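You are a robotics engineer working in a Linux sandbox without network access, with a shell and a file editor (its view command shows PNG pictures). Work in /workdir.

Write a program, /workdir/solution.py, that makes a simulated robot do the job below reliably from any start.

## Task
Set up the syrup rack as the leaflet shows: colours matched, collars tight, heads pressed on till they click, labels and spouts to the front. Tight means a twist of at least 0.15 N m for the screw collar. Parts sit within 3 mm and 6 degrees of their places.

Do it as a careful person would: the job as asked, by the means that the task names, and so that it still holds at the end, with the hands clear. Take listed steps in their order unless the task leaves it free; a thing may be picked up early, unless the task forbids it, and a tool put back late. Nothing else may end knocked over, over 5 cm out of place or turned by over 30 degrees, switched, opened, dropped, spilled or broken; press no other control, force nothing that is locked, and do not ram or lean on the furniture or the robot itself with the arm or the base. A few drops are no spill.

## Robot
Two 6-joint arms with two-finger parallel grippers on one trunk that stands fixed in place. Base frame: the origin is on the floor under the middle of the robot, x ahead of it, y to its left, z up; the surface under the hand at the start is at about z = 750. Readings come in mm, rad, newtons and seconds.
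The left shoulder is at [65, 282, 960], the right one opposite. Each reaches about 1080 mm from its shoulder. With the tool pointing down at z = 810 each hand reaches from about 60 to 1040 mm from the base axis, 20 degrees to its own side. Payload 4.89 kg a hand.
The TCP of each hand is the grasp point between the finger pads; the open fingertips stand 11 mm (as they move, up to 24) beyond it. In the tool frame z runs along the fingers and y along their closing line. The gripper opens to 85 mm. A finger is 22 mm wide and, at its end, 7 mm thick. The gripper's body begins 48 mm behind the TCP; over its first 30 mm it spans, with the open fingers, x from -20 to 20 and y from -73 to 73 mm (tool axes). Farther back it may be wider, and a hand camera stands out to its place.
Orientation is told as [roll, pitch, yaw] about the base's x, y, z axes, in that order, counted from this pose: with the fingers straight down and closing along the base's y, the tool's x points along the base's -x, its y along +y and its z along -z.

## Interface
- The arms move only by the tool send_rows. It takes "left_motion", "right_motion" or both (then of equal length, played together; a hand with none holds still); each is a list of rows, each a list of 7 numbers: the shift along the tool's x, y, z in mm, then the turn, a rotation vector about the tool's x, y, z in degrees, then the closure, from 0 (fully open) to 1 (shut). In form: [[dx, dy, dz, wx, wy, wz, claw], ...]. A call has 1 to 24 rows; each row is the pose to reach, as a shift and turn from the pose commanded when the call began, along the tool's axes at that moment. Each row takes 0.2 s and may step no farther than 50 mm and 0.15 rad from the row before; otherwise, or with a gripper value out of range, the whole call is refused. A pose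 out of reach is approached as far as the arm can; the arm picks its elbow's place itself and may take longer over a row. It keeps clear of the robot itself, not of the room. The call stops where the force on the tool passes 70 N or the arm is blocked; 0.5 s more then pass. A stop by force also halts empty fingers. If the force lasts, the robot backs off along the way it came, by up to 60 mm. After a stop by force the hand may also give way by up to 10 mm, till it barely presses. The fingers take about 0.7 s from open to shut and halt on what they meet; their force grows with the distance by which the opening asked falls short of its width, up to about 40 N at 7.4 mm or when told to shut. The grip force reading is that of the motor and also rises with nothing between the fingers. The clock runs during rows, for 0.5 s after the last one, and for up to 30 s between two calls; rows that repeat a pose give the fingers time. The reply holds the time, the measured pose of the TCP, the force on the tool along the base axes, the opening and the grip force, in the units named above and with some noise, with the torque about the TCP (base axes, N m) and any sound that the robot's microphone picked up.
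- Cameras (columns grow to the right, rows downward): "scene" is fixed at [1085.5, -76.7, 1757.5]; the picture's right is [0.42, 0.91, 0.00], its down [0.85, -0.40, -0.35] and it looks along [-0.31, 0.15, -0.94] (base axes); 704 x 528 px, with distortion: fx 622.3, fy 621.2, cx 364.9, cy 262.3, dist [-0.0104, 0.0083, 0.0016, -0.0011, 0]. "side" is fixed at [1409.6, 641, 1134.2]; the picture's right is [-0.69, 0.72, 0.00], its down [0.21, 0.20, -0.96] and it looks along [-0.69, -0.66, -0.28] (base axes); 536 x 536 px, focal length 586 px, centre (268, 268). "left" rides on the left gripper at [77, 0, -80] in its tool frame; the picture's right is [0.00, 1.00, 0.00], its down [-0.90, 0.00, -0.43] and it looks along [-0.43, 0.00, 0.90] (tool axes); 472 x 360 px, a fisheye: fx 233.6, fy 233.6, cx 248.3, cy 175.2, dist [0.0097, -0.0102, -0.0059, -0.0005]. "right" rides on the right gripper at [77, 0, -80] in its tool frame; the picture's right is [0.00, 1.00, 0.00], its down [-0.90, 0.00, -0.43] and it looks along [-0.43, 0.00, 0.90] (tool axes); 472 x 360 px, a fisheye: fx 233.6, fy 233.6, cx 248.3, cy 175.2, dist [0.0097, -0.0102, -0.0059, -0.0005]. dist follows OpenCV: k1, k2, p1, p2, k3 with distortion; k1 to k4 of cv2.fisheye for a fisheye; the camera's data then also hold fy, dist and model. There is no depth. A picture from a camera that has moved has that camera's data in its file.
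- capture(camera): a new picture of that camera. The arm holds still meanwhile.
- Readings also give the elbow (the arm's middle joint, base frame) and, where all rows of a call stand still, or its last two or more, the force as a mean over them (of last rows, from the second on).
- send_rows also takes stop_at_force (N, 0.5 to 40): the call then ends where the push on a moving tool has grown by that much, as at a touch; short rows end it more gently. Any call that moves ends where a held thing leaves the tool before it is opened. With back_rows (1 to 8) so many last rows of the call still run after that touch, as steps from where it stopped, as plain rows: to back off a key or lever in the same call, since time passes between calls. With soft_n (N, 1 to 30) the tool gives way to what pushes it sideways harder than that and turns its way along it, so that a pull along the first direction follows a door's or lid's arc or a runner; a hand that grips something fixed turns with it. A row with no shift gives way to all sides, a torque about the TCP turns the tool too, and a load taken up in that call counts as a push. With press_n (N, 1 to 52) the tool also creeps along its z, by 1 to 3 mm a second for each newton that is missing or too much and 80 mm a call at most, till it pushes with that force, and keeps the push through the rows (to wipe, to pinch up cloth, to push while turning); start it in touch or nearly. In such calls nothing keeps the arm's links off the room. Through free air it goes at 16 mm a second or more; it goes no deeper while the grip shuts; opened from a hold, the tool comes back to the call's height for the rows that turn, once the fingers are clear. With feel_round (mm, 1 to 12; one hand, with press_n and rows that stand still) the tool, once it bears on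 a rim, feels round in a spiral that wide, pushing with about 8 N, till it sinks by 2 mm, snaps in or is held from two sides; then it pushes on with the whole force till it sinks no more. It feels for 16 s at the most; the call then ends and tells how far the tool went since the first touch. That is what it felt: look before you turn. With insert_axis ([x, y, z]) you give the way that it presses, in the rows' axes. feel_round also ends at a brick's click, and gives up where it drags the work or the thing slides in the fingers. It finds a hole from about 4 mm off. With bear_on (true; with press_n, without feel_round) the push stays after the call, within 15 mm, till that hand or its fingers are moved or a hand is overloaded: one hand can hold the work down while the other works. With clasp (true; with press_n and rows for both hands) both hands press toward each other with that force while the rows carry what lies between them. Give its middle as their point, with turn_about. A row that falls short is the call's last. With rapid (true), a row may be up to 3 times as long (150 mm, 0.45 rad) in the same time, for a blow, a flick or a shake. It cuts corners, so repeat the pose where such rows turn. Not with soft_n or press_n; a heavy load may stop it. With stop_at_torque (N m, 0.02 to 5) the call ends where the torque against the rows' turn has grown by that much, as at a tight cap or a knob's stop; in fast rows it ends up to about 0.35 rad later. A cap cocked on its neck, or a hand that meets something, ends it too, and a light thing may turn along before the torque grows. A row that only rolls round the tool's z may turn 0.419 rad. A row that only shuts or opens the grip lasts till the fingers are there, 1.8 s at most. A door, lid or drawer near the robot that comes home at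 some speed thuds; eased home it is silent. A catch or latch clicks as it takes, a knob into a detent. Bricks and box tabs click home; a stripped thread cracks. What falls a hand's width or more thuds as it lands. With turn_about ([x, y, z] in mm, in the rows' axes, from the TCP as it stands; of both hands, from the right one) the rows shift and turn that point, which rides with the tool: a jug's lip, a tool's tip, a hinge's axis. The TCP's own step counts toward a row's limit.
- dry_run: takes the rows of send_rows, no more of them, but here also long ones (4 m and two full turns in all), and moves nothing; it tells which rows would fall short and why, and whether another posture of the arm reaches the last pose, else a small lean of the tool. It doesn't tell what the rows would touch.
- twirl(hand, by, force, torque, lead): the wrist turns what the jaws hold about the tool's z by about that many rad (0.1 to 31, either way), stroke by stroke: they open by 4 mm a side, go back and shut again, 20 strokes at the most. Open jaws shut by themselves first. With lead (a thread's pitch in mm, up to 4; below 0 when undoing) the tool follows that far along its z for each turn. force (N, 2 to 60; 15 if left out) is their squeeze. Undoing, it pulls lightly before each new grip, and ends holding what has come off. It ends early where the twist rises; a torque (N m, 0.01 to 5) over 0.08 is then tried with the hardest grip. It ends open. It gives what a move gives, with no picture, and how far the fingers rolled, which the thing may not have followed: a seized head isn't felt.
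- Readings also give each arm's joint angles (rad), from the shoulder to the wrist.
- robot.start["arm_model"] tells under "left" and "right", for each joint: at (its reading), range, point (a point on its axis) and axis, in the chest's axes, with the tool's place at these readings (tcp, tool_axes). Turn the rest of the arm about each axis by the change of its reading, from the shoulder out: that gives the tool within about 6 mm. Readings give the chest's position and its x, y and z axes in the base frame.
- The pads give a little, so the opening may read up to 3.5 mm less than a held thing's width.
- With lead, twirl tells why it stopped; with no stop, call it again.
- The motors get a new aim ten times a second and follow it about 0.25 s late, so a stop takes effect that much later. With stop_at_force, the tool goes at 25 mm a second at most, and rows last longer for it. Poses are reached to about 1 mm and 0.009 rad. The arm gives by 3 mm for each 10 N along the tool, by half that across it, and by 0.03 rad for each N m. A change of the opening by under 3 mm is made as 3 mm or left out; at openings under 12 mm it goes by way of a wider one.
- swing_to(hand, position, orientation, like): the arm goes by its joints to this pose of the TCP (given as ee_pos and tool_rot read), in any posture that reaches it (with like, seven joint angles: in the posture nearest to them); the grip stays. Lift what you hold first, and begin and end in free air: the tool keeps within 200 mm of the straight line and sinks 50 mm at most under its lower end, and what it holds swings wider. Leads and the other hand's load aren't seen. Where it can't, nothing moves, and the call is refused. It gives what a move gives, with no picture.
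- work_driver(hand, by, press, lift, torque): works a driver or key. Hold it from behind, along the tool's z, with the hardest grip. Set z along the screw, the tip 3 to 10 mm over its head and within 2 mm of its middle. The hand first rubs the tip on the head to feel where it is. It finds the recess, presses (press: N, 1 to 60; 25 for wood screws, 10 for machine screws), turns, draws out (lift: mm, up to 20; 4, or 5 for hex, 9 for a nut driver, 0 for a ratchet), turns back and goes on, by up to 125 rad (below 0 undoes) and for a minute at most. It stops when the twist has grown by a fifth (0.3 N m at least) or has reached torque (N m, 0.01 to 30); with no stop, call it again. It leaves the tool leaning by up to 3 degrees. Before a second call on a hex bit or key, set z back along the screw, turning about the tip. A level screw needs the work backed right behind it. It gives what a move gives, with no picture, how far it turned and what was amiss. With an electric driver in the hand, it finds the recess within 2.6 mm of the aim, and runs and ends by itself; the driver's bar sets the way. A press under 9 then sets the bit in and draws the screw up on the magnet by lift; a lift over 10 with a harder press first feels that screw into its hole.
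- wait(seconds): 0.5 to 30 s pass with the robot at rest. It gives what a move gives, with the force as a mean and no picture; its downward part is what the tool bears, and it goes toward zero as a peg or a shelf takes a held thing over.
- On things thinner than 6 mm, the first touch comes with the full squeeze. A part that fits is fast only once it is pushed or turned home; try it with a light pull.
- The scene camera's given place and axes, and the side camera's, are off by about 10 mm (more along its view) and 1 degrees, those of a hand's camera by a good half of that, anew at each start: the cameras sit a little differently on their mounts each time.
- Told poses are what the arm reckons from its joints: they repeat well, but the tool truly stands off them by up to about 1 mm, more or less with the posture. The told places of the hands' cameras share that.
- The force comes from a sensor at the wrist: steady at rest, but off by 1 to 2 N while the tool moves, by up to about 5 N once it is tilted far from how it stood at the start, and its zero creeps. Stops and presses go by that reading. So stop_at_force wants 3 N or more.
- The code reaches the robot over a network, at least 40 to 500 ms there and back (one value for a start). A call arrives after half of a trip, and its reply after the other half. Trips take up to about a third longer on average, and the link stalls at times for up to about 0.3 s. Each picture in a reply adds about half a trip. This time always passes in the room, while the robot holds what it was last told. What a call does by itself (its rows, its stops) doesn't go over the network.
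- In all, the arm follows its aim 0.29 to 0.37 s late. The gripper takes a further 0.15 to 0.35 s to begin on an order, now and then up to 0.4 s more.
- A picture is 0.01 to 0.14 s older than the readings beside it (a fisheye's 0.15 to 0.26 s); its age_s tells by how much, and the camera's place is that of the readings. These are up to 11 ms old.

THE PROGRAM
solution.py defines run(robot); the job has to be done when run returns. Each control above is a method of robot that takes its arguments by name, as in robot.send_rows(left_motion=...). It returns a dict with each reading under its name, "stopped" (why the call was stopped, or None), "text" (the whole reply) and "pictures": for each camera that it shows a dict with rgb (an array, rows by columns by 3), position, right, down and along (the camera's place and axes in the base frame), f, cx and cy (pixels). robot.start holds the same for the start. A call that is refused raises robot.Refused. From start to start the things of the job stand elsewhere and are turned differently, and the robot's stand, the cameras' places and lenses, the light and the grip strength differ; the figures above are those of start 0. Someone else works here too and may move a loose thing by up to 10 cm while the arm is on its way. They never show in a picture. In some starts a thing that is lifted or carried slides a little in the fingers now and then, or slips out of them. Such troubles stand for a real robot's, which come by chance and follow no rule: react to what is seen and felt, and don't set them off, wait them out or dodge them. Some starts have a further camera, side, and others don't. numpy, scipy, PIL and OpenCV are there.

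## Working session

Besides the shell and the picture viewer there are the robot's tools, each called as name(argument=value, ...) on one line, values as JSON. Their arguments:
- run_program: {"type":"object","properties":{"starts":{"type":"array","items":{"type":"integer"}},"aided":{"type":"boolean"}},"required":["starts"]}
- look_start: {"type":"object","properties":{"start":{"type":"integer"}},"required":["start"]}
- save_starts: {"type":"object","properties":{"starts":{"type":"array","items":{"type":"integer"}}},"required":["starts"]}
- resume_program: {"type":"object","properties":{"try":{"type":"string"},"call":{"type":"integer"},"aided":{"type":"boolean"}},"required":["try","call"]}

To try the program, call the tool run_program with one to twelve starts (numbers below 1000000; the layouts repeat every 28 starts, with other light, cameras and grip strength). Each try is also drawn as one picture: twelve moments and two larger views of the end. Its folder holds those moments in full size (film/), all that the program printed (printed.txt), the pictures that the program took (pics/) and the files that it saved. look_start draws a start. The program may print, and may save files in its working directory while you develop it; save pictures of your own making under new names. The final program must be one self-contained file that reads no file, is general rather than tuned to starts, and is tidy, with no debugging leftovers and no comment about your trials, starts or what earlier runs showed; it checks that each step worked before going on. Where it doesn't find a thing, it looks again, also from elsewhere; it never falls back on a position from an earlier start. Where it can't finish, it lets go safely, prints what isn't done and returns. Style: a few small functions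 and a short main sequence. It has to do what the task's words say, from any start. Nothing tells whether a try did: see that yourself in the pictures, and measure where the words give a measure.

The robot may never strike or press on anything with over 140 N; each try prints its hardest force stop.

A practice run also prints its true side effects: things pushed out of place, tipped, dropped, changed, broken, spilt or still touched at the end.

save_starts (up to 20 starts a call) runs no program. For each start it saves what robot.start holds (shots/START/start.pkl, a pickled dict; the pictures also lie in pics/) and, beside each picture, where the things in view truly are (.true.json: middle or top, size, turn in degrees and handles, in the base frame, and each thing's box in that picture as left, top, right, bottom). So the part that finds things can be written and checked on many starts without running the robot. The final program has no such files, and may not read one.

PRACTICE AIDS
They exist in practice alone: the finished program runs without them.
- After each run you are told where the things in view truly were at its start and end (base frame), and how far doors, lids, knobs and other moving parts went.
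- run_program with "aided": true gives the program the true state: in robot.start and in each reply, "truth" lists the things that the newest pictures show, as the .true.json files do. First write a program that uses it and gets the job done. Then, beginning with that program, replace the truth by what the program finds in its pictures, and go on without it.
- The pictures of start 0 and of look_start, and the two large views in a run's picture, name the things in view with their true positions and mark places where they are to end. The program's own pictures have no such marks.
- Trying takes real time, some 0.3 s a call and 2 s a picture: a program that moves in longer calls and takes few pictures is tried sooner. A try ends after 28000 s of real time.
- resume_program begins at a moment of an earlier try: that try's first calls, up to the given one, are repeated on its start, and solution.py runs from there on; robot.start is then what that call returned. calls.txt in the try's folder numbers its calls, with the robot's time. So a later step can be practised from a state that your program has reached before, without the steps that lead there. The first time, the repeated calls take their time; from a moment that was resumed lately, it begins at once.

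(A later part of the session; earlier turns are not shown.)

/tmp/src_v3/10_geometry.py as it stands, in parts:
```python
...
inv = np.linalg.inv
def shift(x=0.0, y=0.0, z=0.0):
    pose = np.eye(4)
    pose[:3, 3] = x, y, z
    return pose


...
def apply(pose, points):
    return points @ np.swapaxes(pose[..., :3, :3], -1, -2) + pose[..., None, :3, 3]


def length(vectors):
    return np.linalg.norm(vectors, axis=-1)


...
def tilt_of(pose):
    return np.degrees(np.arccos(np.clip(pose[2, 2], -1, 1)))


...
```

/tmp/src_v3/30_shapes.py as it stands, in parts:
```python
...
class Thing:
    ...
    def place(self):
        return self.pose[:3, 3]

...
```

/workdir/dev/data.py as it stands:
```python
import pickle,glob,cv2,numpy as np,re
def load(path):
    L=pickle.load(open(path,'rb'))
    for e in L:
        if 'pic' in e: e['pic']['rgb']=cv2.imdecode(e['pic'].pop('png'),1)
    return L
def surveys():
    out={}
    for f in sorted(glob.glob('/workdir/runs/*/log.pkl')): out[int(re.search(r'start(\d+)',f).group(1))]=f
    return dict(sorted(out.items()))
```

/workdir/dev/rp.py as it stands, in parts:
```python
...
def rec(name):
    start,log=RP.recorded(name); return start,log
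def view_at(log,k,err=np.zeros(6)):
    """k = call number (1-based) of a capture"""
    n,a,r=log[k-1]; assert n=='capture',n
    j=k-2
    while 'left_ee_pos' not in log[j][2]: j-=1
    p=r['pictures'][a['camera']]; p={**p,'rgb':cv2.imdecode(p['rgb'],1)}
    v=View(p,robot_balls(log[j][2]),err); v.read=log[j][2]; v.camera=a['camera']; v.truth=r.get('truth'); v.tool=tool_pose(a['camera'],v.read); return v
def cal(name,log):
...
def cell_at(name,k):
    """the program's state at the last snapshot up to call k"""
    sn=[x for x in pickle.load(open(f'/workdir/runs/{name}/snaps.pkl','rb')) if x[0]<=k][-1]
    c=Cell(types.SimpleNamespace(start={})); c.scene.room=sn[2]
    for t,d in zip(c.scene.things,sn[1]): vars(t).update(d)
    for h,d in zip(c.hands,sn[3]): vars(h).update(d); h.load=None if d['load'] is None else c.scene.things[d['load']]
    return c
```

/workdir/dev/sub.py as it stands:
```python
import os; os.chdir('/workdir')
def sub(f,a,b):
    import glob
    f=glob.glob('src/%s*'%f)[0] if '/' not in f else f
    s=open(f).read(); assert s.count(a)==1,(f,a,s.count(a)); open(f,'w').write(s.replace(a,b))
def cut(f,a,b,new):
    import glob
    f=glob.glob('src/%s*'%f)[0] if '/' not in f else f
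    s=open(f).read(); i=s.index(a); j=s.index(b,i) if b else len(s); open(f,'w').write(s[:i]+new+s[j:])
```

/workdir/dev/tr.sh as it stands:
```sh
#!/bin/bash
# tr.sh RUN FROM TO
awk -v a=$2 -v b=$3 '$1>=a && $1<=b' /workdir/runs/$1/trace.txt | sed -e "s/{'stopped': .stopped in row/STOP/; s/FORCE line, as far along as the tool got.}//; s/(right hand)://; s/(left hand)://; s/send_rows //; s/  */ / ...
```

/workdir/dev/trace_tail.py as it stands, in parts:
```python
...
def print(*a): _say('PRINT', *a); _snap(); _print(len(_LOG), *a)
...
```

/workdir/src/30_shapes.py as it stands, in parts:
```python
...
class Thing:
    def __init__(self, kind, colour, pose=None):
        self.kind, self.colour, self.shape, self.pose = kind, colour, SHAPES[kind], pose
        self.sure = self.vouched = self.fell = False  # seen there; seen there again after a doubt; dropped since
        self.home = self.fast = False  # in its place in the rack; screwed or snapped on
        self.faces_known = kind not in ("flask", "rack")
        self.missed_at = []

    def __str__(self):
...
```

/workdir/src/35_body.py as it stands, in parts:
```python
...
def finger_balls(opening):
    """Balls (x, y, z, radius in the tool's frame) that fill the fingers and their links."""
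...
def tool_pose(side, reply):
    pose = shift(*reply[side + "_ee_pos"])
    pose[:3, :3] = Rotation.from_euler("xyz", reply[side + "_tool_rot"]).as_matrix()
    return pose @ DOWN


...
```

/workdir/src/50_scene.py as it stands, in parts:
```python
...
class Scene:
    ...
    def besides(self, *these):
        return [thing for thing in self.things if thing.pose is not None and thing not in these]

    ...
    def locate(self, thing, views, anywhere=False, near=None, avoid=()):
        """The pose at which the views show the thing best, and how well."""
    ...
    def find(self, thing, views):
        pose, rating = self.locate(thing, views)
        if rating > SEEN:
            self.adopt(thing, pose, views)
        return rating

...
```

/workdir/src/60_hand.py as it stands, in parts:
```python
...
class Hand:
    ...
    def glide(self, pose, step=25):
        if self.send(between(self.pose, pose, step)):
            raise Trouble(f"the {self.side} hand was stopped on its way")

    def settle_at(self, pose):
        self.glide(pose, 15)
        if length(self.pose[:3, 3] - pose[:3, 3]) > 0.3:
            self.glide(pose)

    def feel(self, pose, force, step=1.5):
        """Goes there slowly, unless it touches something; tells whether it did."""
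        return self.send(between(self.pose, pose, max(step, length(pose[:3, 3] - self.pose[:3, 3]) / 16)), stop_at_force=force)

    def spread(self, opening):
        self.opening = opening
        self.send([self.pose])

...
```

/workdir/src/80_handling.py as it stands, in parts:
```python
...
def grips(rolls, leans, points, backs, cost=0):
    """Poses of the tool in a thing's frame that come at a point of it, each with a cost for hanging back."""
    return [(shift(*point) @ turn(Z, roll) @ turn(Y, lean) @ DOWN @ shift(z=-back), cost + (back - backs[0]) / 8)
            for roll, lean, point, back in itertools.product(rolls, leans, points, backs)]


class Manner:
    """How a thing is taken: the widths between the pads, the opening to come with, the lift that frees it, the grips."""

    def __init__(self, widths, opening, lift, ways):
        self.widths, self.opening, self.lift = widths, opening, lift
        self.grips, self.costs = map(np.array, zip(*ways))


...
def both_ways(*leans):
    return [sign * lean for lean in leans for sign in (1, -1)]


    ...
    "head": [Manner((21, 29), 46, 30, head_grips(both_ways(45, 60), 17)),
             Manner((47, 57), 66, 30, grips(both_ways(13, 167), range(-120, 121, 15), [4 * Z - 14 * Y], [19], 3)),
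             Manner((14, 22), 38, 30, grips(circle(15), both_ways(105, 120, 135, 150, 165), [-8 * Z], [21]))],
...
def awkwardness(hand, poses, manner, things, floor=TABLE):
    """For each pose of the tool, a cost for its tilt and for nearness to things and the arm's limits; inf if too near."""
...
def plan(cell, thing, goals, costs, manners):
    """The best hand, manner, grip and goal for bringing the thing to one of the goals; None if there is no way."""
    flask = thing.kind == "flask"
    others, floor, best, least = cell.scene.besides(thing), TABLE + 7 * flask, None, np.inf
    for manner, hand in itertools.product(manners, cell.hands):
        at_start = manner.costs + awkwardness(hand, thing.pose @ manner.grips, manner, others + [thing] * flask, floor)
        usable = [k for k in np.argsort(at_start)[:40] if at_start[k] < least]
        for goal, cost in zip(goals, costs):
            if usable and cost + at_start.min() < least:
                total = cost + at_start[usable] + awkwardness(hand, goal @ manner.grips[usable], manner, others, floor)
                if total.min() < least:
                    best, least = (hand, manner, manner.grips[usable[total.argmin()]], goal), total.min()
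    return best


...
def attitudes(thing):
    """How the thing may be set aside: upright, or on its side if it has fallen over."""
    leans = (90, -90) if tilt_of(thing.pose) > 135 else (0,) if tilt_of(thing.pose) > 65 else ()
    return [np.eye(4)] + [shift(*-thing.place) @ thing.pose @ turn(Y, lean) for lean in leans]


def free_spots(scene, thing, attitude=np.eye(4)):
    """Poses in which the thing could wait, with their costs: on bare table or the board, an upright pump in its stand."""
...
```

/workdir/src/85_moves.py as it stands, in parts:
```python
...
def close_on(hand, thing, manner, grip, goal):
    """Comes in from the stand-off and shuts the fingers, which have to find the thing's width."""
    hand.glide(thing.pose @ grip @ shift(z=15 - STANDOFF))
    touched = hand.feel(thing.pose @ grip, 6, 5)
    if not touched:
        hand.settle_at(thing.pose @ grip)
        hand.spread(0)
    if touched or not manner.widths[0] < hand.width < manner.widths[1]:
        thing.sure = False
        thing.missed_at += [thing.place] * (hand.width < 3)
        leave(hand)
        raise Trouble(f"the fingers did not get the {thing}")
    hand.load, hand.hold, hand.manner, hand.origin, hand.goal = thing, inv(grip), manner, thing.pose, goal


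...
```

```bash
cd /workdir && cat dev/env.py; cat > dev/lw.py <<'E'
exec(open('/workdir/dev/rp.py').read())
import glob
for d in sorted(glob.glob('/workdir/runs/018_*')):
    name = os.path.basename(d); st, L = rec(name)
    for i in range(1, len(L)-1):
        n,k,e = L[i]
        if n != 'send_rows': continue
        sd = 'left' if 'left_motion' in k else 'right'
        if k[sd+'_motion'][0][6] == 1 and L[i-1][0]=='send_rows' and abs(L[i-1][2][sd+'_gripper_width']-66) < 0.8:
            T = tool_pose(sd, e); c = cell_at(name, i)
            h = min(c.scene.heads.values(), key=lambda t: length(t.place-T[:3,3]))
            fb = finger_balls(52); low = (apply(T, fb[:,:3])[:,2]-fb[:,3]).min()
            print(name[9:], i+1, 'w', e[sd+'_gripper_width'], '->', L[i+1][2][sd+'_gripper_width'], 'tilt', round(180-tilt_of(T)), 'ytilt', round(np.degrees(np.arcsin(T[2,1]))), 'low %.1f' % low, 'head z %.1f t %d' % (h.place[2], tilt_of(h.pose)), 'F', e[sd+'_wrist_force'], 'tip in tool', apply(inv(T)@h.pose, np.array([[0,-39.5,9.],[0,12.25,8]])).round(1).tolist())
E
python3 dev/lw.py
```

```text
import sys,time,glob,os,pickle,types; sys.path.insert(0,'/workdir/dev')
for _f in sorted(glob.glob('/workdir/src/*.py')): exec(compile(open(_f).read(),_f,'exec'))
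from data import *; from mont import *
np.set_printoptions(precision=2,suppress=True,linewidth=200)
def views_of(s):
    L=load(surveys()[s]); f=f'/workdir/cache/cal{s}.pkl'; T={}
    for e in L:
        for t in e['truth']: T.setdefault((t['name'],tuple(t['centre'])),t)
    L=L[1:]
    if not os.path.exists(f):
        pickle.dump({c:calibrate([View(e['pic'],robot_balls(e['read']),np.zeros(6)) for e in L if e['tag']=='survey' and e['cam']==c]) for c in SIDES},open(f,'wb'))
    E=pickle.load(open(f,'rb')); V=[]
    for e in L:
        v=View(e['pic'],robot_balls(e['read']),E[e['cam']]); v.tag=e['tag']; v.read=e['read']; v.camera=e['cam']; V.append(v)
    return V,list(T.values())
FL={'vanilla':'cream','caramel':'orange','mint':'green'}
def true_things(T):
    out=[]
    for t in T:
        n=t['name']; P=shift(*t['centre'])@turn(Z,t.get('yaw',0)); w=n.split()
        if n=='syrup rack': th=Thing('rack','dark',P)
        elif w[-1]=='flask': th=Thing('flask',FL[w[0]],P)
        elif w[-1]=='pump': th=Thing('pump',w[0],P@shift(z=48))
        elif w[-1]=='head': th=Thing('head',w[0],P@shift(y=14))
        elif w[-1]=='collar': th=Thing('collar','dark',P)
        elif n.startswith('wide'): th=Thing('board','pale',shift(*t['centre'][:2],756)@turn(Z,t['yaw']-90))
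        elif n=='leaflet': th=Thing('leaflet','pale',shift(*t['centre'][:2],750)@turn(Z,t['yaw']-90)@shift(96.5-74,0,132.6))
        else: continue
        th.t=t; out.append(th)
    return out
def overlay(v,things,scale=3,about=None,size=60,col=(0,0,255)):
    im=cv2.resize(v.rgb[...,::-1],None,fx=scale,fy=scale,interpolation=cv2.INTER_CUBIC)
    for th in things:
        _,_,p,m,l=th.shape.outline(th.pose[None],v.eye); ok=~np.any([o.hides(p,v.eye) for o in things],0)
        for u in (v.project(p[ok])+.5)*scale-.5: cv2.circle(im,tuple(np.round(u*16).astype(int)),14,col,-1,cv2.LINE_AA,4)
    if about is not None:
        c=((v.project(np.array([about],float))[0]+.5)*scale).astype(int); r=size*scale
        im=cv2.copyMakeBorder(im,2*r,2*r,2*r,2*r,cv2.BORDER_CONSTANT); c=np.clip(c,-r,np.array(im.shape[1::-1])-3*r)+2*r
        im=im[c[1]-r:c[1]+r,c[0]-r:c[0]+r]
    return im
114 412 w 51.8 -> 51.8 tilt 16 ytilt 8 low 755.5 head z 767.0 t 73 F [0.8, 1.4, -0.2] tip in tool [[7.4, -24.8, 21.7], [0.7, 25.6, 12.1]]
114 645 w 25.6 -> 66.6 tilt 2 ytilt -1 low 774.8 head z 767.0 t 76 F [3.5, -8.5, 24.6] tip in tool [[-8.1, -28.1, 36.0], [-3.7, 22.1, 24.4]]
114 692 w 51.8 -> 51.8 tilt 17 ytilt 1 low 756.4 head z 762.1 t 77 F [0.8, -0.2, 2.2] tip in tool [[8.1, 25.3, 21.9], [1.4, -25.2, 12.4]]
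116 709 w 27.2 -> 66.4 tilt 16 ytilt 3 low 764.8 head z 762.3 t 90 F [2.0, 9.9, 17.8] tip in tool [[7.8, 28.0, 34.0], [3.8, -22.4, 22.6]]
116 729 w 51.7 -> 51.7 tilt 18 ytilt 2 low 754.9 head z 762.6 t 92 F [-1.3, 0.4, -0.1] tip in tool [[6.3, 25.1, 23.6], [2.2, -25.3, 12.5]]
116 823 w 51.9 -> 51.9 tilt 17 ytilt 0 low 760.8 head z 767.1 t 76 F [0.3, -0.4, -0.4] tip in tool [[6.3, 25.0, 21.4], [-0.3, -25.4, 11.9]]
117 398 w 52.0 -> 52.0 tilt 24 ytilt -2 low 759.9 head z 768.6 t 98 F [0.1, -0.5, -0.9] tip in tool [[6.2, -24.8, 23.7], [2.4, 25.7, 12.7]]
117 497 w 52.0 -> 52.0 tilt 30 ytilt -8 low 753.6 head z 767.3 t 74 F [0.5, 0.0, 0.3] tip in tool [[-7.6, 25.1, 19.6], [1.1, -25.3, 11.9]]
118 328 w 52.1 -> 52.1 tilt 18 ytilt -1 low 760.3 head z 766.5 t 78 F [-0.5, -2.7, -0.7] tip in tool [[7.0, -24.9, 21.9], [0.5, 25.5, 12.3]]
118 503 w 51.7 -> 51.7 tilt 20 ytilt 3 low 752.6 head z 761.4 t 94 F [-0.3, -1.8, -1.3] tip in tool [[6.3, 24.9, 23.0], [2.0, -25.5, 12.1]]
120 431 w 51.9 -> 51.9 tilt 16 ytilt 0 low 755.3 head z 761.1 t 75 F [-0.6, 0.1, 0.5] tip in tool [[6.5, 25.5, 21.5], [0.3, -25.0, 12.2]]
120 536 w 51.9 -> 51.9 tilt 35 ytilt 1 low 752.0 head z 762.3 t 94 F [0.0, 0.2, 0.3] tip in tool [[6.7, 24.3, 21.3], [-0.3, -26.2, 12.0]]
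120 821 w 51.5 -> 51.5 tilt 34 ytilt -4 low 753.3 head z 763.9 t 94 F [-0.2, -1.0, -1.3] tip in tool [[6.5, -24.7, 21.6], [-0.0, 25.8, 12.2]]
121 415 w 24.5 -> 66.0 tilt 18 ytilt -5 low 763.3 head z 763.1 t 92 F [1.1, -12.9, 19.2] tip in tool [[6.2, -27.7, 33.4], [2.2, 22.5, 21.8]]
121 464 w 52.0 -> 52.0 tilt 33 ytilt 2 low 753.6 head z 761.8 t 77 F [0.4, 0.3, -0.9] tip in tool [[-7.5, 25.3, 20.1], [1.3, -25.2, 12.6]]
121 571 w 24.5 -> 66.0 tilt 23 ytilt 4 low 762.8 head z 762.7 t 97 F [-11.4, -12.9, 25.8] tip in tool [[9.0, 26.8, 33.3], [5.1, -23.6, 21.8]]
121 591 w 52.0 -> 52.0 tilt 21 ytilt 3 low 753.9 head z 762.6 t 95 F [0.5, -0.9, 0.7] tip in tool [[6.2, 25.8, 23.4], [2.3, -24.7, 12.5]]
121 702 w 52.0 -> 52.0 tilt 18 ytilt -2 low 755.2 head z 761.7 t 77 F [0.5, 0.1, 0.4] tip in tool [[6.8, -24.7, 21.9], [0.2, 25.7, 12.2]]
125 379 w 25.0 -> 66.3 tilt 8 ytilt -8 low 763.9 head z 761.6 t 76 F [-6.6, 10.1, 15.6] tip in tool [[9.1, -26.5, 32.4], [4.9, 23.8, 21.0]]
125 426 w 51.9 -> 51.9 tilt 33 ytilt -3 low 753.3 head z 763.4 t 93 F [-0.6, -0.7, -1.2] tip in tool [[7.1, -24.4, 21.5], [0.8, 26.1, 11.9]]
125 618 w 51.9 -> 51.9 tilt 30 ytilt 0 low 759.7 head z 767.0 t 74 F [0.1, -0.6, -0.2] tip in tool [[-8.0, 25.2, 19.7], [1.0, -25.2, 12.2]]
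128 580 w 52.0 -> 52.0 tilt 31 ytilt 0 low 753.5 head z 761.0 t 75 F [0.2, 0.4, 0.4] tip in tool [[-8.3, -24.0, 19.8], [0.5, 26.5, 12.3]]
129 327 w 51.7 -> 39.9 tilt 29 ytilt 2 low 760.3 head z 769.5 t 89 F [-0.6, -0.2, 2.3] tip in tool [[6.7, 25.2, 21.7], [0.0, -25.3, 12.3]]
129 344 w 24.7 -> 66.5 tilt 4 ytilt -3 low 770.1 head z 766.8 t 71 F [-5.3, 5.5, 17.2] tip in tool [[7.9, -25.5, 31.9], [3.9, 24.8, 20.3]]
129 364 w 24.7 -> 65.7 tilt 2 ytilt -2 low 774.5 head z 767.0 t 76 F [-11.0, 6.0, 21.5] tip in tool [[7.5, -25.8, 35.7], [3.7, 24.5, 24.3]]
129 383 w 25.8 -> 66.9 tilt 9 ytilt -6 low 772.9 head z 766.8 t 81 F [-8.2, 4.7, 25.1] tip in tool [[9.0, -23.9, 36.6], [5.1, 26.3, 24.8]]
129 424 w 25.5 -> 65.7 tilt 21 ytilt -8 low 771.2 head z 766.4 t 79 F [-8.9, 6.6, 25.1] tip in tool [[12.6, -23.5, 34.7], [5.7, 26.7, 24.3]]
129 444 w 25.1 -> 65.7 tilt 13 ytilt -11 low 766.5 head z 766.4 t 81 F [-5.5, 3.4, 11.8] tip in tool [[8.5, -23.7, 32.0], [4.6, 26.6, 20.1]]
129 464 w 25.8 -> 66.1 tilt 23 ytilt -8 low 769.8 head z 766.4 t 80 F [-7.4, 8.6, 21.6] tip in tool [[14.3, -24.8, 33.1], [7.1, 25.4, 22.8]]
129 484 w 51.3 -> 51.3 tilt 17 ytilt -5 low 759.2 head z 766.8 t 76 F [-0.8, -0.2, -0.4] tip in tool [[6.8, -24.9, 21.5], [0.1, 25.5, 11.6]]
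129 522 w 24.7 -> 65.7 tilt 6 ytilt 3 low 774.0 head z 767.4 t 80 F [2.0, -2.0, 5.5] tip in tool [[-7.1, 26.0, 36.4], [-3.2, -24.2, 24.3]]
129 541 w 24.7 -> 65.7 tilt 6 ytilt 5 low 769.2 head z 767.0 t 78 F [-6.8, -1.2, 14.0] tip in tool [[-5.0, 24.6, 32.0], [-1.3, -25.7, 20.2]]
129 606 w 24.7 -> 65.7 tilt 21 ytilt -5 low 766.3 head z 762.8 t 95 F [-10.3, -11.3, 29.9] tip in tool [[7.9, -25.8, 37.1], [4.0, 24.4, 25.1]]
129 626 w 52.1 -> 52.1 tilt 17 ytilt 0 low 755.0 head z 761.3 t 77 F [-0.2, 0.0, -0.1] tip in tool [[6.9, -24.7, 21.8], [0.4, 25.7, 12.0]]
129 740 w 25.8 -> 66.9 tilt 24 ytilt -5 low 765.9 head z 762.3 t 98 F [-19.5, 2.4, 31.1] tip in tool [[11.7, -26.6, 36.3], [7.1, 23.7, 24.8]]
130 712 w 52.0 -> 52.0 tilt 0 ytilt 0 low 770.4 head z 768.5 t 0 F [0.0, -0.3, 3.1] tip in tool [[-9.3, -24.8, 13.8], [6.6, 24.4, 15.0]]
136 468 w 24.4 -> 66.4 tilt 8 ytilt -3 low 761.6 head z 760.5 t 82 F [3.7, 1.5, 14.9] tip in tool [[-4.5, -26.7, 32.2], [-3.6, 23.7, 20.6]]
136 487 w 24.4 -> 65.9 tilt 13 ytilt 2 low 761.7 head z 761.3 t 77 F [4.7, 4.6, 14.0] tip in tool [[4.0, 27.8, 31.2], [2.8, -22.7, 19.7]]
136 510 w 24.4 -> 65.9 tilt 14 ytilt -1 low 764.2 head z 760.9 t 75 F [10.6, 7.1, 15.9] tip in tool [[-3.2, -29.7, 33.6], [-2.5, 20.8, 22.5]]
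136 531 w 24.8 -> 66.8 tilt 15 ytilt 0 low 766.6 head z 760.7 t 75 F [6.4, 6.5, 22.2] tip in tool [[-2.6, -28.8, 36.4], [-1.6, 21.6, 24.5]]
136 551 w 24.8 -> 66.4 tilt 10 ytilt -7 low 761.8 head z 760.1 t 83 F [5.6, 4.0, 18.1] tip in tool [[-4.1, -26.9, 34.3], [-3.3, 23.5, 22.5]]
136 623 w 51.9 -> 51.9 tilt 14 ytilt -1 low 755.0 head z 760.4 t 73 F [1.1, -0.2, 2.9] tip in tool [[7.4, -25.0, 21.7], [1.0, 25.5, 12.2]]
136 713 w 51.7 -> 51.7 tilt 15 ytilt 2 low 759.7 head z 765.7 t 74 F [0.2, -0.4, 0.4] tip in tool [[7.1, 25.3, 21.9], [-0.1, -25.0, 12.2]]
```

```bash
cd /workdir && ls runs | sed 's/_.*//' | sort | uniq -c | tr '\n' ' '; echo; for f in runs/01[0-7]_*/printed.txt runs/00*/printed.txt; do grep -H -i 'slipped' $f; done | sed 's/printed.txt//' | cut -c1-110; for s in 113 130 136; do echo == $s; grep -E '!!|PRINT|STAGED' runs/018_start$s/trace.txt | sed 's/  */ /g' | cut -c1-130 | head -34; done
```

```text
      1 003       1 004       1 005       1 006       1 007       1 008       3 009       2 010      12 011      11 012       1 013      12 014      12 015      12 016      12 017      12 018       1 019       1 020 
runs/015_start75/:301 the collar slipped out of the fingers
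runs/015_start75/:475 the orange head slipped out of the fingers
runs/015_start75/:627 the orange head slipped out of the fingers
runs/015_start78/:321 the cream head slipped out of the fingers
runs/016_start82/:88 the rack slipped out of the fingers
runs/016_start82/:232 the collar slipped out of the fingers
runs/016_start82/:367 the orange head slipped out of the fingers
runs/017_start89/:69 the orange flask slipped out of the fingers
runs/017_start90/:89 the orange flask slipped out of the fingers
== 113
 63 !! MOVED vanilla flask [ 759. -36. 1007.] -> [717. 64. 930.] yaw -37.0 -96.0 tilt 0 0 in tool [-0.5 -0.2 34.1] [-0.4 -0. 38.4]
 78 !! MOVED caramel flask [ 609. -302. 825.] -> [ 609. -302. 847.] yaw 120.0 120.0 tilt 0 1 in tool [ 0.2 0.1 31.9] [-0.1 -0.2 54
137 STAGED drop of orange pump
140 !! MOVED orange pump [ 707. 341. 1008.] -> [746. 357. 766.] yaw 91.0 109.0 tilt 14 85 in tool [ 1.3 0.4 66.1] [-12.4 -11.9 311
141 PRINT the orange pump slipped out of the fingers
170 !! MOVED orange pump [746. 357. 766.] -> [745. 354. 766.] yaw 109.0 112.0 tilt 85 86 in tool [45. 2.3 41.7] [46.8 -0.2 42.8]
171 !! MOVED orange pump [745. 354. 766.] -> [744. 355. 897.] yaw 112.0 110.0 tilt 86 82 in tool [46.8 -0.2 42.8] [45.6 0.7 45.9]
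172 !! MOVED orange pump [744. 355. 897.] -> [ 718. 29. 1098.] yaw 110.0 136.0 tilt 82 6 in tool [45.6 0.7 45.9] [43.8 0.3 48.5]
174 PRINT the orange flask is not where it was
239 PRINT the orange flask is not where it was
303 PRINT the orange flask is not where it was
367 PRINT the orange flask is not where it was
431 PRINT the orange flask is not where it was
432 !! MOVED orange pump [ 715. 0. 1005.] -> [ 455. 502. 1129.] yaw 135.0 95.0 tilt 10 47 in tool [44.6 0. 55.5] [40.2 0.9 60.4]
493 !! MOVED orange pump [ 379. 520. 1067.] -> [ 725. 90. 1077.] yaw 83.0 135.0 tilt 42 18 in tool [39.9 0.1 60.3] [37.7 -0.2 63.9
495 PRINT the orange flask is not where it was
557 !! MOVED orange pump [ 382. 520. 1066.] -> [ 728. 95. 1081.] yaw 83.0 135.0 tilt 39 24 in tool [38.5 0.1 64. ] [31.5 -0.1 68.9
559 PRINT the orange flask is not where it was
560 !! MOVED orange pump [ 726. 15. 1011.] -> [ 459. 504. 1122.] yaw 136.0 95.0 tilt 28 39 in tool [32.1 0.1 68.7] [35.6 0.7 67.3]
623 PRINT the orange flask is not where it was
690 !! MOVED orange pump [642. 308. 983.] -> [641. 313. 941.] yaw -8.0 -9.0 tilt 26 28 in tool [35.7 -0.5 66.4] [28.1 -1.3 59.9]
690 !! MOVED green pump [644. 188. 840.] -> [644. 188. 836.] yaw 90.0 90.0 tilt 0 0
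690 !! MOVED wide draining board [728. 260. 814.] -> [728. 260. 810.] yaw 90.0 90.0 tilt 0 0
712 !! MOVED green pump [644. 186. 836.] -> [644. 186. 840.] yaw 91.0 91.0 tilt 0 0
712 !! MOVED wide draining board [729. 259. 811.] -> [729. 259. 814.] yaw 90.0 90.0 tilt 0 0
714 !! MOVED orange pump [642. 303. 940.] -> [643. 292. 897.] yaw -10.0 -6.0 tilt 35 55 in tool [23.3 -0.8 62.3] [ 8.2 0.5 66.2]
715 !! MOVED orange pump head [755. 185. 768.] -> [752. 186. 768.] yaw 7.0 6.0 tilt 0 0
730 !! MOVED green pump [642. 186. 839.] -> [641. 189. 839.] yaw 94.0 93.0 tilt 0 0
730 !! MOVED orange pump head [752. 184. 768.] -> [751. 187. 768.] yaw 7.0 6.0 tilt 0 0
751 !! MOVED green pump [641. 186. 839.] -> [640. 192. 839.] yaw 96.0 95.0 tilt 0 0
751 !! MOVED screw collar0 [811. 188. 766.] -> [809. 191. 766.] yaw 90.0 89.0 tilt 0 0
751 !! MOVED cream pump head [739. 330. 768.] -> [740. 334. 768.] yaw 91.0 89.0 tilt 0 0
751 !! MOVED orange pump head [751. 185. 768.] -> [750. 189. 768.] yaw 7.0 6.0 tilt 0 0
751 !! MOVED green pump head [739. 258. 768.] -> [739. 262. 768.] yaw 93.0 92.0 tilt 0 0
== 130
101 STAGED drop of cream pump
104 !! MOVED cream pump [ 679. 282. 1010.] -> [770. 169. 786.] yaw 88.0 -132.0 tilt 24 87 in tool [-1.2 -0.1 67.3] [-186.2 122.7 2
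105 PRINT the cream pump slipped out of the fingers
159 PRINT the cream pump is nowhere to be seen
224 PRINT the cream pump is nowhere to be seen
281 PRINT the cream pump is nowhere to be seen
364 PRINT the cream pump is nowhere to be seen
422 PRINT the cream pump is nowhere to be seen
489 PRINT the cream pump is nowhere to be seen
547 PRINT the cream pump is nowhere to be seen
624 PRINT the cream pump is nowhere to be seen
712 !! MOVED orange pump [645. 332. 840.] -> [645. 332. 836.] yaw 90.0 90.0 tilt 0 0
712 !! MOVED green pump [645. 188. 840.] -> [645. 188. 836.] yaw 90.0 90.0 tilt 0 0
713 !! MOVED orange pump [645. 332. 836.] -> [645. 332. 840.] yaw 90.0 90.0 tilt 0 0
713 !! MOVED green pump [645. 188. 836.] -> [645. 188. 840.] yaw 90.0 90.0 tilt 0 0
713 STAGED drop of green head
716 !! MOVED green pump head [750. 265. 845.] -> [743. 279. 766.] yaw -141.0 -143.0 tilt 12 21 in tool [-0.4 0.9 22.9] [-14.7 -22.
717 PRINT the green head slipped out of the fingers
743 !! MOVED cream pump [770. 169. 786.] -> [789. 186. 772.] yaw -132.0 1.0 tilt 87 95
743 !! MOVED orange pump head [759. 193. 768.] -> [762. 196. 766.] yaw 145.0 145.0 tilt 0 20
752 PRINT Not done: the cream set, from its pump on.
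761 STAGED drop of collar
764 !! MOVED screw collar2 [825. 318. 871.] -> [833. 317. 766.] yaw -33.0 -23.0 tilt 12 0 in tool [-1.3 0.9 16.5] [-10.6 -10.4 120
765 PRINT the collar slipped out of the fingers
858 !! MOVED screw collar0 [642. 66. 896.] -> [641. 66. 892.] yaw -94.0 69.0 tilt 0 0 in tool [ 1. -1.3 17.6] [-2.1 0.3 17.6]
864 PRINT the orange head has shifted
872 !! MOVED cream pump [789. 187. 772.] -> [801. 193. 766.] yaw 3.0 26.0 tilt 94 85 in tool [-28.4 -20.2 13.4] [-48.4 -20.9 51.6]
872 STAGED drop of orange head
875 !! MOVED orange pump head [765. 200. 856.] -> [686. 123. 759.] yaw 142.0 -118.0 tilt 26 76 in tool [-10.4 3.8 22.5] [ 57.2 -46
876 PRINT the orange head slipped out of the fingers
905 STAGED drop of collar
908 !! MOVED screw collar1 [826. 255. 849.] -> [825. 253. 766.] yaw 89.0 92.0 tilt 16 0 in tool [-1.2 0.3 17.3] [ 8.9 -20.4 97. ]
909 PRINT the collar slipped out of the fingers
909 PRINT no hand has a free grip on the orange head
== 136
115 STAGED drop of cream pump
118 !! MOVED cream pump [ 734. 196. 1006.] -> [790. 276. 765.] yaw 92.0 -34.0 tilt 13 85 in tool [ 6.7 -0.3 66.7] [-83.6 -80.7 296
118 !! MOVED cream pump head [793. 282. 768.] -> [746. 360. 759.] yaw 90.0 -18.0 tilt 0 76
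118 !! MOVED screw collar2 [865. 282. 766.] -> [886. 285. 766.] yaw 90.0 73.0 tilt 0 0
119 PRINT the cream pump slipped out of the fingers
166 STAGED drop of orange pump
169 !! MOVED orange pump [ 767. 288. 1010.] -> [762. 199. 766.] yaw 91.0 -6.0 tilt 21 85 in tool [-0.2 0.8 67.7] [-112.4 -81.4 286
170 PRINT the orange pump slipped out of the fingers
202 STAGED drop of orange head
205 !! MOVED orange pump head [819. 145. 844.] -> [823. 144. 766.] yaw 116.0 121.0 tilt 23 21 in tool [11.3 -7.3 24.3] [-18.9 14.2
206 PRINT the orange head slipped out of the fingers
213 !! MOVED green pump head [792. 214. 768.] -> [829. 263. 768.] yaw -101.0 -131.0 tilt 0 0 in tool [-12.6 -6.7 83.1] [ 36.9 -41.
218 PRINT the fingers did not get the green head
234 PRINT the orange pump has to be taken anew
250 PRINT the orange pump has to be taken anew
253 PRINT the cream head is not where it was
272 PRINT the orange pump has to be taken anew
279 !! MOVED screw collar2 [884. 285. 766.] -> [895. 287. 766.] yaw 73.0 63.0 tilt 0 0 in tool [-18.1 1.4 16.7] [-28.6 -0.4 16.6]
281 PRINT the fingers did not get the collar
281 PRINT no hand has a free grip on the orange pump
291 PRINT no hand has a free grip on the orange pump
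319 PRINT Not done: the orange set, from its pump on.
468 !! MOVED cream pump head [746. 360. 759.] -> [734. 354. 759.] yaw -18.0 6.0 tilt 76 84 in tool [ 1.4 1.8 18.4] [ 1.9 -13.5 26.
470 PRINT the fingers did not get the cream head
487 !! MOVED cream pump head [734. 355. 759.] -> [723. 349. 759.] yaw -15.0 -14.0 tilt 76 77 in tool [-2.6 -1.9 19. ] [-3.2 13.8 2
489 PRINT the fingers did not get the cream head
510 !! MOVED cream pump head [723. 349. 759.] -> [714. 346. 760.] yaw -14.0 -6.0 tilt 76 80 in tool [ 2. 1.2 18.7] [ 5.3 -12.6 26.
512 PRINT the fingers did not get the cream head
531 !! MOVED cream pump head [713. 347. 759.] -> [701. 346. 761.] yaw -20.0 -8.0 tilt 76 75 in tool [ 3.2 2.3 18.7] [ 8.2 -13. 26.
533 PRINT the fingers did not get the cream head
551 !! MOVED cream pump head [700. 347. 759.] -> [689. 343. 763.] yaw -16.0 22.0 tilt 76 88 in tool [ 2. 2.4 18.5] [ 3.8 -11.5 25.
553 PRINT the fingers did not get the cream head
573 !! MOVED cream pump head [689. 343. 760.] -> [688. 339. 761.] yaw 44.0 51.0 tilt 94 99 in tool [-10. -10.9 24.1] [-13.5 -13.1 
574 STAGED drop of cream head
```

```bash
cd /workdir && python3 - <<'E'
exec(open('/workdir/dev/sub.py').read())
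sub('30', "        self.missed_at = []\n", "        self.missed_at, self.failed_grips = [], []  # places where it proved not to be; poses of the tool that didn't get it\n")
sub('80', '''    """How a thing is taken: the widths between the pads, the opening to come with, the lift that frees it, the grips."""

    def __init__(self, widths, opening, lift, ways):
        self.widths, self.opening, self.lift = widths, opening, lift
''', '''    """How a thing is taken: the widths between the pads, the opening to come with, the lift that frees it, the grips."""

    def __init__(self, widths, opening, lift, ways, low=False):
        self.widths, self.opening, self.lift = widths, opening, lift
        self.low = low  # the fingertips have to skim the ground
''')
sub('80', '''Manner((47, 57), 66, 30, grips(both_ways(13, 167), range(-120, 121, 15), [4 * Z - 14 * Y], [19], 3)),''',
 '''Manner((47, 57), 64, 30, grips(both_ways(13, 167), range(-120, 121, 15), [4 * Z - 14 * Y], [19], 3), low=True),''')
sub('80', '''        at_start = manner.costs + awkwardness(hand, thing.pose @ manner.grips, manner, others + [thing] * flask, floor)
''', '''        poses = thing.pose @ manner.grips
        at_start = (manner.costs + awkwardness(hand, poses, manner, others + [thing] * flask, floor)
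                    + sum(10 * (np.abs((poses - failed) * [1, 1, 1, 0.01]).max((1, 2)) < 0.3) for failed in thing.failed_grips))
''')
sub('80', "leans = (90, -90) if tilt_of(thing.pose) > 135 else", "leans = (90, -90, 0) if tilt_of(thing.pose) > 135 else")
sub('85', '''    hand.glide(thing.pose @ grip @ shift(z=15 - STANDOFF))
    touched = hand.feel(thing.pose @ grip, 6, 5)
    if not touched:
        hand.settle_at(thing.pose @ grip)
        hand.spread(0)
    if touched or not manner.widths[0] < hand.width < manner.widths[1]:
        thing.sure = False
''', '''    hand.glide(thing.pose @ grip @ shift(z=15 - STANDOFF))
    touched = hand.feel(thing.pose @ grip, 6, 5)
    if not touched:
        hand.settle_at(thing.pose @ grip)
        if manner.low and hand.feel(shift(z=-10) @ hand.pose, 4, 1):
            hand.glide(shift(z=2.5) @ hand.pose)
            grip = inv(thing.pose) @ hand.pose
        hand.spread(0)
    if touched or not manner.widths[0] < hand.width < manner.widths[1]:
        thing.sure = False
        thing.failed_grips.append(thing.pose @ grip)
''')
E
for s in 117 125 116 118 120; do echo == $s; grep -E 'PRINT|STAGED' runs/018_start$s/trace.txt | sed 's/  */ /g' | cut -c1-100 | awk '{k=$0; sub(/^[0-9]+ /,"",k); if (k!=p) print; p=k}' | tr '\n' ';' | sed 's/PRINT //g'; echo; done
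```

```text
== 117
167 STAGED drop of collar;171 the collar slipped out of the fingers;272 STAGED drop of cream head;276 the cream head slipped out of the fingers;294 STAGED drop of green head;298 the green head slipped out of the fingers;309 STAGED drop of orange head;313 the orange head slipped out of the fingers;313 no hand has a free grip on the cream head;406 the orange head has to be taken anew;505 the green head has to be taken anew;560 Not done: the cream set, from its head on.;
== 125
284 STAGED drop of collar;288 the collar slipped out of the fingers;344 STAGED drop of cream head;348 the cream head slipped out of the fingers;381 the fingers did not get the cream head;407 the cream head has to be taken anew;483 STAGED drop of orange head;487 the orange head slipped out of the fingers;515 STAGED drop of green head;519 the green head slipped out of the fingers;519 no hand has a free grip on the orange head;626 the green head has to be taken anew;661 Not done: the orange set, from its head on.;
== 116
164 STAGED drop of green pump;166 the right hand fell short of its aim;185 STAGED drop of collar;189 the collar slipped out of the fingers;228 STAGED drop of collar;232 the collar slipped out of the fingers;320 STAGED drop of cream head;324 the cream head slipped out of the fingers;569 the cream head did not stay on its stem;609 the cream head has to be taken anew;711 the fingers did not get the cream head;737 the cream head has to be taken anew;788 STAGED drop of orange head;792 the orange head slipped out of the fingers;831 the orange head has to be taken anew;880 STAGED drop of green head;882 the right hand was stopped on its way;
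== 118
110 the green flask slipped out of the fingers;258 STAGED drop of collar;262 the collar slipped out of the fingers;308 STAGED drop of cream head;312 the cream head slipped out of the fingers;336 the cream head has to be taken anew;386 STAGED drop of orange head;390 the orange head slipped out of the fingers;413 STAGED drop of green head;415 the right hand was stopped on its way;422 no hand has a free grip on the orange head;484 the orange head has to be taken anew;
== 120
 66 the cream flask slipped out of the fingers;187 STAGED drop of collar;191 the collar slipped out of the fingers;291 STAGED drop of collar;295 the collar slipped out of the fingers;367 STAGED drop of cream head;371 the cream head slipped out of the fingers;411 the cream head has to be taken anew;487 STAGED drop of orange head;491 the orange head slipped out of the fingers;516 the orange head has to be taken anew;605 STAGED drop of green head;609 the green head slipped out of the fingers;773 the green head does not go into its place;801 the green head has to be taken anew;
```

```bash
cd /workdir && dev/tr.sh 018_start116 324 352 170 | head -30; echo ...; dev/tr.sh 018_start116 545 569 190 | tail -14; echo; dev/tr.sh 018_start120 609 660 170 | grep -v 'board' | head -24
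```

```text
324 take cream head -> (748.4 228.6 764.6 h89.9 t17.7) UNSURE err[17.8 -3.2 0.8] h90.0 t0
324 PRINT the cream head slipped out of the fingers
324 fit_head cream
333 locate board -> (731.2 157.7 756.0 h0.0 t0.0) 0.74 (730.6 158.7 756.0 h0.2 t0.0) 
333 adopt board (731.2 157.7 756.0 h0.0 t0.0) -> (731.2 157.7 756.0 h0.0 t0.0) 
333 find board -> 0.74 (731.2 157.7 756.0 h0.0 t0.0) 
333 locate cream head True -> (754.2 187.1 766.1 h139.5 t60.2) 0.46 (748.4 228.6 764.6 h89.9 t17.7) UNSURE err[-3.2 27.8 0.8] h-66.0 t180
333 locate cream head True -> (948.3 415.1 768.7 h-166.0 t77.8) 0.47 (748.4 228.6 764.6 h89.9 t17.7) UNSURE err[-3.2 27.8 0.8] h-66.0 t180
343 locate board -> (731.4 157.6 755.9 h-0.0 t0.0) 0.75 (731.2 157.7 756.0 h0.0 t0.0) 
343 adopt board (731.4 157.6 755.9 h-0.0 t0.0) -> (731.4 157.6 755.9 h-0.0 t0.0) 
343 find board -> 0.75 (731.4 157.6 755.9 h-0.0 t0.0) 
343 locate cream head True -> (924.5 368.9 761.5 h29.3 t36.6) 0.09 (748.4 228.6 764.6 h89.9 t17.7) UNSURE err[-3.2 27.8 0.8] h-66.0 t180
...
551 lower left (610.3 -40.2 938.5 h-19.1 t0.0) 12.30 5.50 -> 10.41 (610.5 -40.5 948.9 h-19.0 t0.3) err[ 2.9 -4.7 -12. ] h160.0 t156
554 lower left (606.3 -41.9 938.5 h-19.1 t0.0) 12.30 5.50 -> 11.70 (606.5 -42.4 950.2 h-19.0 t0.3) err[ -1.1 -6.6 -10.8] h160.0 t156
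557 lower left (606.3 -36.7 938.5 h-19.1 t0.0) 12.30 5.50 -> 9.51 (606.5 -36.3 948.0 h-19.0 t0.3) err[ -1.1 -0.6 -13. ] h160.0 t156
560 lower left (609.3 -41.9 938.5 h-19.1 t0.0) 12.30 5.50 -> 11.21 (609.9 -42.1 949.7 h-19.1 t0.2) err[ 2.3 -6.3 -11.2] h160.0 t156
563 lower left (609.3 -36.7 938.5 h-19.1 t0.0) 12.30 5.50 -> 8.76 (609.0 -35.7 947.3 h-19.0 t0.5) err[ 1.4 0. -13.8] h160.0 t156
564 sight_head cream head -> 0.38 (607.8 -33.5 947.3 h-15.9 t0.5) err[-1. -1. -7.8] h160.0 t158
566 !! MOVED cream pump head [604. -46. 955.] -> [609. -40. 954.] yaw 157.0 155.0 tilt 158 136 in tool [-14. -2.5 15.6] [-10. -1.7 10.9]
566 !! MOVED screw collar2 [607. -39. 892.] -> [606. -42. 893.] yaw 14.0 13.0 tilt 0 2 in tool [ 3.7 -1. 76.5] [-1.8 -5.4 71.3]
567 !! MOVED cream pump [607. -41. 859.] -> [608. -38. 858.] yaw 72.0 72.0 tilt 2 0 in tool [ 5.2 -5.2 104.6] [ 8.5 -4.8 105.7]
567 !! MOVED cream pump head [609. -40. 954.] -> [730. -4. 762.] yaw 155.0 -125.0 tilt 136 180 in tool [-10. -1.7 10.9] [ 79. 107.9 192.7]
567 !! MOVED screw collar2 [606. -42. 893.] -> [607. -38. 892.] yaw 13.0 13.0 tilt 2 0 in tool [-1.8 -5.4 71.3] [ 2.4 -5.2 72.2]
569 sight_head cream head -> 0.05 (603.2 -39.8 944.5 h-15.6 t0.0) err[-130.6 -49.3 182.5] h-125.0 t180
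569 PRINT the cream head did not stay on its stem
569 fit_head cream

609 * {} [740.8, 360.6, 899.1] F [0.2, 0.6, -0.6] T [-0.1, 0.03, 0.01] w 0.0 {'hardest press of base, trunk or arm so far': '75 N', 'stops so far': 2}
609 take green head -> (736.9 359.1 764.0 h89.9 t10.8) UNSURE err[ 6.7 -1.1 -6.5] h90.0 t0
609 PRINT the green head slipped out of the fingers
609 fit_head green
610 * {} [738.5, 358.9, 972.4] F [0.2, 0.9, -0.6] T [-0.11, 0.02, 0.02] w 46.4 {'hardest press of base, trunk or arm so far': '75 N', 'stops so far': 2}
611 * {} [733.1, 356.9, 971.2] F [0.0, 0.9, -0.8] T [-0.11, 0.0, 0.01] w 46.4 {'hardest press of base, trunk or arm so far': '75 N', 'stops so far': 2}
612 * {} [729.4, 355.8, 939.9] F [0.3, 0.5, 0.0] T [-0.05, 0.03, 0.02] w 46.4 {'hardest press of base, trunk or arm so far': '75 N', 'stops so far': 2}
614 * {} [706.3, 412.5, 930.0] F [0.3, 0.8, -0.2] T [-0.09, 0.02, -0.02] w 46.4 {'hardest press of base, trunk or arm so far': '75 N', 'stops so far': 2}
615 * {} [706.3, 412.4, 930.0] F [0.3, 1.0, -0.7] T [-0.14, 0.01, -0.03] w 46.4 {'hardest press of base, trunk or arm so far': '75 N', 'stops so far': 2}
617 * {} [679.6, 338.1, 929.7] F [-0.3, 0.6, 0.4] T [-0.08, -0.05, -0.03] w 46.4 {'hardest press of base, trunk or arm so far': '75 N', 'stops so far': 2}
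619 * {} [767.2, 306.3, 928.7] F [0.2, 0.9, -1.1] T [-0.09, 0.04, 0.05] w 46.4 {'hardest press of base, trunk or arm so far': '75 N', 'stops so far': 2}
620 * {} [767.3, 306.4, 928.9] F [0.1, 0.9, -1.0] T [-0.09, 0.03, 0.05] w 46.4 {'hardest press of base, trunk or arm so far': '75 N', 'stops so far': 2}
621 locate green head True -> (679.5 355.0 762.1 h-77.1 t6.1) 0.62 (736.9 359.1 764.0 h89.9 t10.8) UNSURE err[87.7 7.9 -6.5] h103.0 t180
621 adopt green head (679.5 355.0 762.1 h-77.1 t6.1) -> (680.1 355.4 762.5 h-76.8 t0.0) err[ 3.5 1.2 -5.5] h103.0 t180
621 put_on_head green head green
621 plan green head -> left (3.1 5.7 20.9 h62.0 t160.0) (603.3 103.1 938.5 h-170.7 t0.0) (680.1 355.4 762.5 h-76.8 t0.0) err[ 3.5 1.2 -5.5] h103.0 t180
622 * {} [711.3, 346.9, 854.4] F [0.4, 1.1, -0.7] T [-0.15, 0.08, 0.09] w 46.4 {'hardest press of base, trunk or arm so far': '75 N', 'stops so far': 2}
623 confirm [green head+0] -> 0.64 (683.9 352.3 762.5 h-77.0 t0.0) err[ 7.3 -1.9 -5.5] h103.0 t180
624 * {} [709.6, 345.5, 839.9] F [0.5, 0.4, -0.7] T [-0.06, 0.1, 0.06] w 46.4 {'hardest press of base, trunk or arm so far': '75 N', 'stops so far': 2}
625 * saf6 [690.4, 349.9, 782.8] F [0.2, 0.6, -1.0] T [-0.08, 0.07, 0.07] w 46.4 {'hardest press of base, trunk or arm so far': '75 N', 'stops so far': 2}
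626 * {} [690.3, 351.2, 783.9] F [0.6, 0.7, -1.0] T [-0.08, 0.12, 0.05] w 46.4 {'hardest press of base, trunk or arm so far': '75 N', 'stops so far': 2}
627 * {} [690.1, 350.9, 782.5] F [0.5, 0.8, -1.2] T [-0.09, 0.1, 0.06] w 46.4 {'hardest press of base, trunk or arm so far': '75 N', 'stops so far': 2}
628 * {} [690.1, 351.0, 782.7] F [0.4, 0.9, -0.7] T [-0.11, 0.09, 0.07] w 25.0 {'hardest press of base, trunk or arm so far': '75 N', 'stops so far': 2}
629 * {} [690.0, 350.9, 818.1] F [0.8, 0.3, -0.7] T [-0.04, 0.13, 0.03] w 25.0 {'hardest press of base, trunk or arm so far': '75 N', 'stops so far': 2}
```

```bash
cd /workdir && cat > dev/stuck.py <<'E'
exec(open('/workdir/dev/rp.py').read())
for run, call, kind, col in [('114',538,'heads','orange'),('117',325,'heads','cream'),('125',531,'heads','orange'),('128',665,'heads','green'),('118',422,'heads','orange'),('130',921,'heads','orange'),('136',291,'pumps','orange'),('136',225,'pumps','orange')]:
    c = cell_at('018_start'+run, call); sc = c.scene
    for t in sc.things: t.failed_grips = []
    th = getattr(sc, kind)[col]
    rel = inv(sc.board.pose) @ th.pose
    print(run, th, rel[:3,3].round(0), 'tilt %d' % tilt_of(th.pose), 'axis', rel[:3,2].round(1), 'spout', (-rel[:3,1]).round(1))
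    ms = [BY_TOP[th.kind], *ANYHOW[th.kind]]
    print('   usable at start', [[int(np.isfinite(awkwardness(h, th.pose @ m.grips, m, sc.besides(th))).sum()) for h in c.hands] for m in ms])
    for a in attitudes(th):
        r = plan(c, th, *free_spots(sc, th, a), ms)
        print('   ', round(tilt_of(a)), r and (r[0].side, ms.index(r[1]), r[3][:3,3].round(0), round(180 - tilt_of(th.pose @ r[2]))))
E
python3 dev/stuck.py
```

```text
114 orange head [-59. -77.  13.] tilt 175 axis [-0.1 -0.  -1. ] spout [-0.9 -0.4  0.1]
   usable at start [[0, 0], [0, 0], [0, 0], [0, 7]]
    0 None
    90 None
    90 None
    176 ('left', 3, array([ 620., -265.,  763.]), 34)
117 cream head [-47.  84.  12.] tilt 74 axis [-0.1  1.   0.3] spout [-1.   0.  -0.2]
   usable at start [[0, 0], [0, 0], [0, 0], [0, 0]]
    0 None
    75 None
125 orange head [-63. -45.  11.] tilt 75 axis [0.3 0.9 0.3] spout [-0.9  0.4 -0.2]
   usable at start [[0, 0], [0, 0], [0, 0], [0, 0]]
    0 None
    75 None
128 green head [-63.  35.  13.] tilt 176 axis [-0.1 -0.  -1. ] spout [-0.9  0.3  0. ]
   usable at start [[0, 0], [0, 0], [0, 0], [0, 14]]
    0 None
    93 None
    87 None
    176 ('left', 3, array([795., 510., 763.]), 34)
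118 orange head [ 49. -26.  12.] tilt 176 axis [ 0. -0. -1.] spout [ 0.8 -0.7  0.1]
   usable at start [[0, 0], [0, 0], [0, 0], [16, 76]]
    0 None
    90 None
    90 None
    177 ('left', 3, array([795., 335., 763.]), 12)
130 orange head [ -30. -135.    6.] tilt 73 axis [-0.3  0.9  0.3] spout [-1.  -0.2 -0.2]
   usable at start [[0, 0], [0, 0], [0, 0], [0, 0]]
    0 None
    74 None
136 orange pump [-18. -58.  13.] tilt 85 axis [-0.1 -1.   0.1] spout [-1.   0.  -0.3]
   usable at start [[0, 0], [0, 0]]
    0 None
    86 None
136 orange pump [-19. -58.  13.] tilt 85 axis [-0.1 -1.   0.1] spout [-1.   0.  -0.3]
   usable at start [[0, 0], [0, 0]]
    0 None
    86 None
```

```bash
cd /workdir && cat > dev/fall_cases.py <<'E'
exec(open('/workdir/dev/rp.py').read())
import re
cases=[]
for d in sorted(glob.glob('/workdir/runs/018_*')):
    name=os.path.basename(d); st,L=rec(name); E=cal(name,L); seen=set()
    for line in open(d+'/trace.txt'):
        m=re.match(r'\s*(\d+)\s+locate (\w+) head True -> .*UNSURE.*true h(\S+) t(\d+)',line)
        if not m: continue
        k=int(m[1])
        if k in seen: continue
        seen.add(k)
        ks=[j+1 for j in range(max(0,k-14),k) if L[j][0]=='capture'][-4:]
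        if len(ks)<4 or ks[-1]!=k: continue
        tr=[t for j in ks for t in (L[j-1][2].get('truth') or []) if t['name']==m[2]+' pump head']
        if not tr: continue
        vs=[view_at(L,j,E[L[j-1][1]['camera']]) for j in ks]
        if max(length(v.eye-tr[-1]['centre']) for v in vs)>330: continue
        c=cell_at(name,k-1)
        key=(name,m[2],tuple(tr[-1]['centre']))
        if key in seen: continue
        seen.add(key)
        cases.append((name,k,m[2],ks,tr[-1]))
pickle.dump(cases,open('/workdir/cache/fall_cases.pkl','wb')); print(len(cases))
E
python3 dev/fall_cases.py; cat dev/par.sh; nproc
```

```text
0
#!/bin/bash
cd /workdir; export OMP_NUM_THREADS=1 OPENBLAS_NUM_THREADS=1; f=$1; shift
python3 $f 0 "$@" > /tmp/a.txt 2>&1 & python3 $f 1 "$@" > /tmp/b.txt 2>&1; wait; cat /tmp/a.txt /tmp/b.txt | tr -s ' '
2
```

```bash
cd /workdir && python3 - <<'E'
exec(open('/workdir/dev/rp.py').read())
st,L=rec('018_start120')
print([(j+1,L[j][0]) for j in range(608,623)])
E
grep -c 'locate green head True' runs/018_start120/trace.txt; grep 'locate green head True' runs/018_start120/trace.txt | head -2
```

```text
[(609, 'send_rows'), (610, 'send_rows'), (611, 'send_rows'), (612, 'send_rows'), (613, 'capture'), (614, 'send_rows'), (615, 'send_rows'), (616, 'capture'), (617, 'send_rows'), (618, 'capture'), (619, 'send_rows'), (620, 'send_rows'), (621, 'capture'), (622, 'send_rows'), (623, 'capture')]
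0
```

```bash
cd /workdir && sed -i 's/locate (\\w+) head True -> /locate (\\w+) head +True +-> /' dev/fall_cases.py && python3 dev/fall_cases.py; cat > dev/fall_eval.py <<'E'
exec(open('/workdir/dev/rp.py').read())
if len(sys.argv)>2: exec(open(sys.argv[2]).read())
cases=pickle.load(open('/workdir/cache/fall_cases.pkl','rb')); part=int(sys.argv[1]); last=None; bad=0; t0=time.time()
for name,k,col,ks,t in cases[part::2]:
    if name!=last: st,L=rec(name); E=cal(name,L); last=name
    vs=[view_at(L,j,E[L[j-1][1]['camera']]) for j in ks]; c=cell_at(name,k-1); sc=c.scene; h=sc.heads[col]
    for x in sc.things: x.failed_grips=[]
    sc.find(sc.board,vs); h.fell=True
    place=np.array(t['centre'],float)+[12,-9,0]
    if h.pose is None or length(h.place-place)<40: h.pose=shift(*place[:2]+[20,10],764)
    pose,r=sc.locate(h,vs,True,place)
    e=apply(pose,np.array([[0,-14.,0]]))[0]-t['centre']; dt=tilt_of(pose)-t['tilt']
    wrong=length(e)>5 or abs(dt)>22; bad+=wrong
    if wrong or r<0.5 or len(sys.argv)>3: print('BAD' if wrong else '   ',name[9:],k,col,'true t',t['tilt'],'z',t['centre'][2],'got t%d z%.1f'%(tilt_of(pose),pose[2,3]),'e',e.round(1),'r %.2f'%r)
print('bad',bad,'of',len(cases[part::2]),'%.0f s'%(time.time()-t0))
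E
dev/par.sh dev/fall_eval.py
```

```text
0
bad 0 of 0 0 s
bad 0 of 0 0 s
```

```bash
cd /workdir && grep 'locate green head' runs/018_start120/trace.txt | tail -3 | cut -c1-200; grep -n 'locate' dev/fall_cases.py
```

```text
7:        m=re.match(r'\s*(\d+)\s+locate (\w+) head +True +-> .*UNSURE.*true h(\S+) t(\d+)',line)
```

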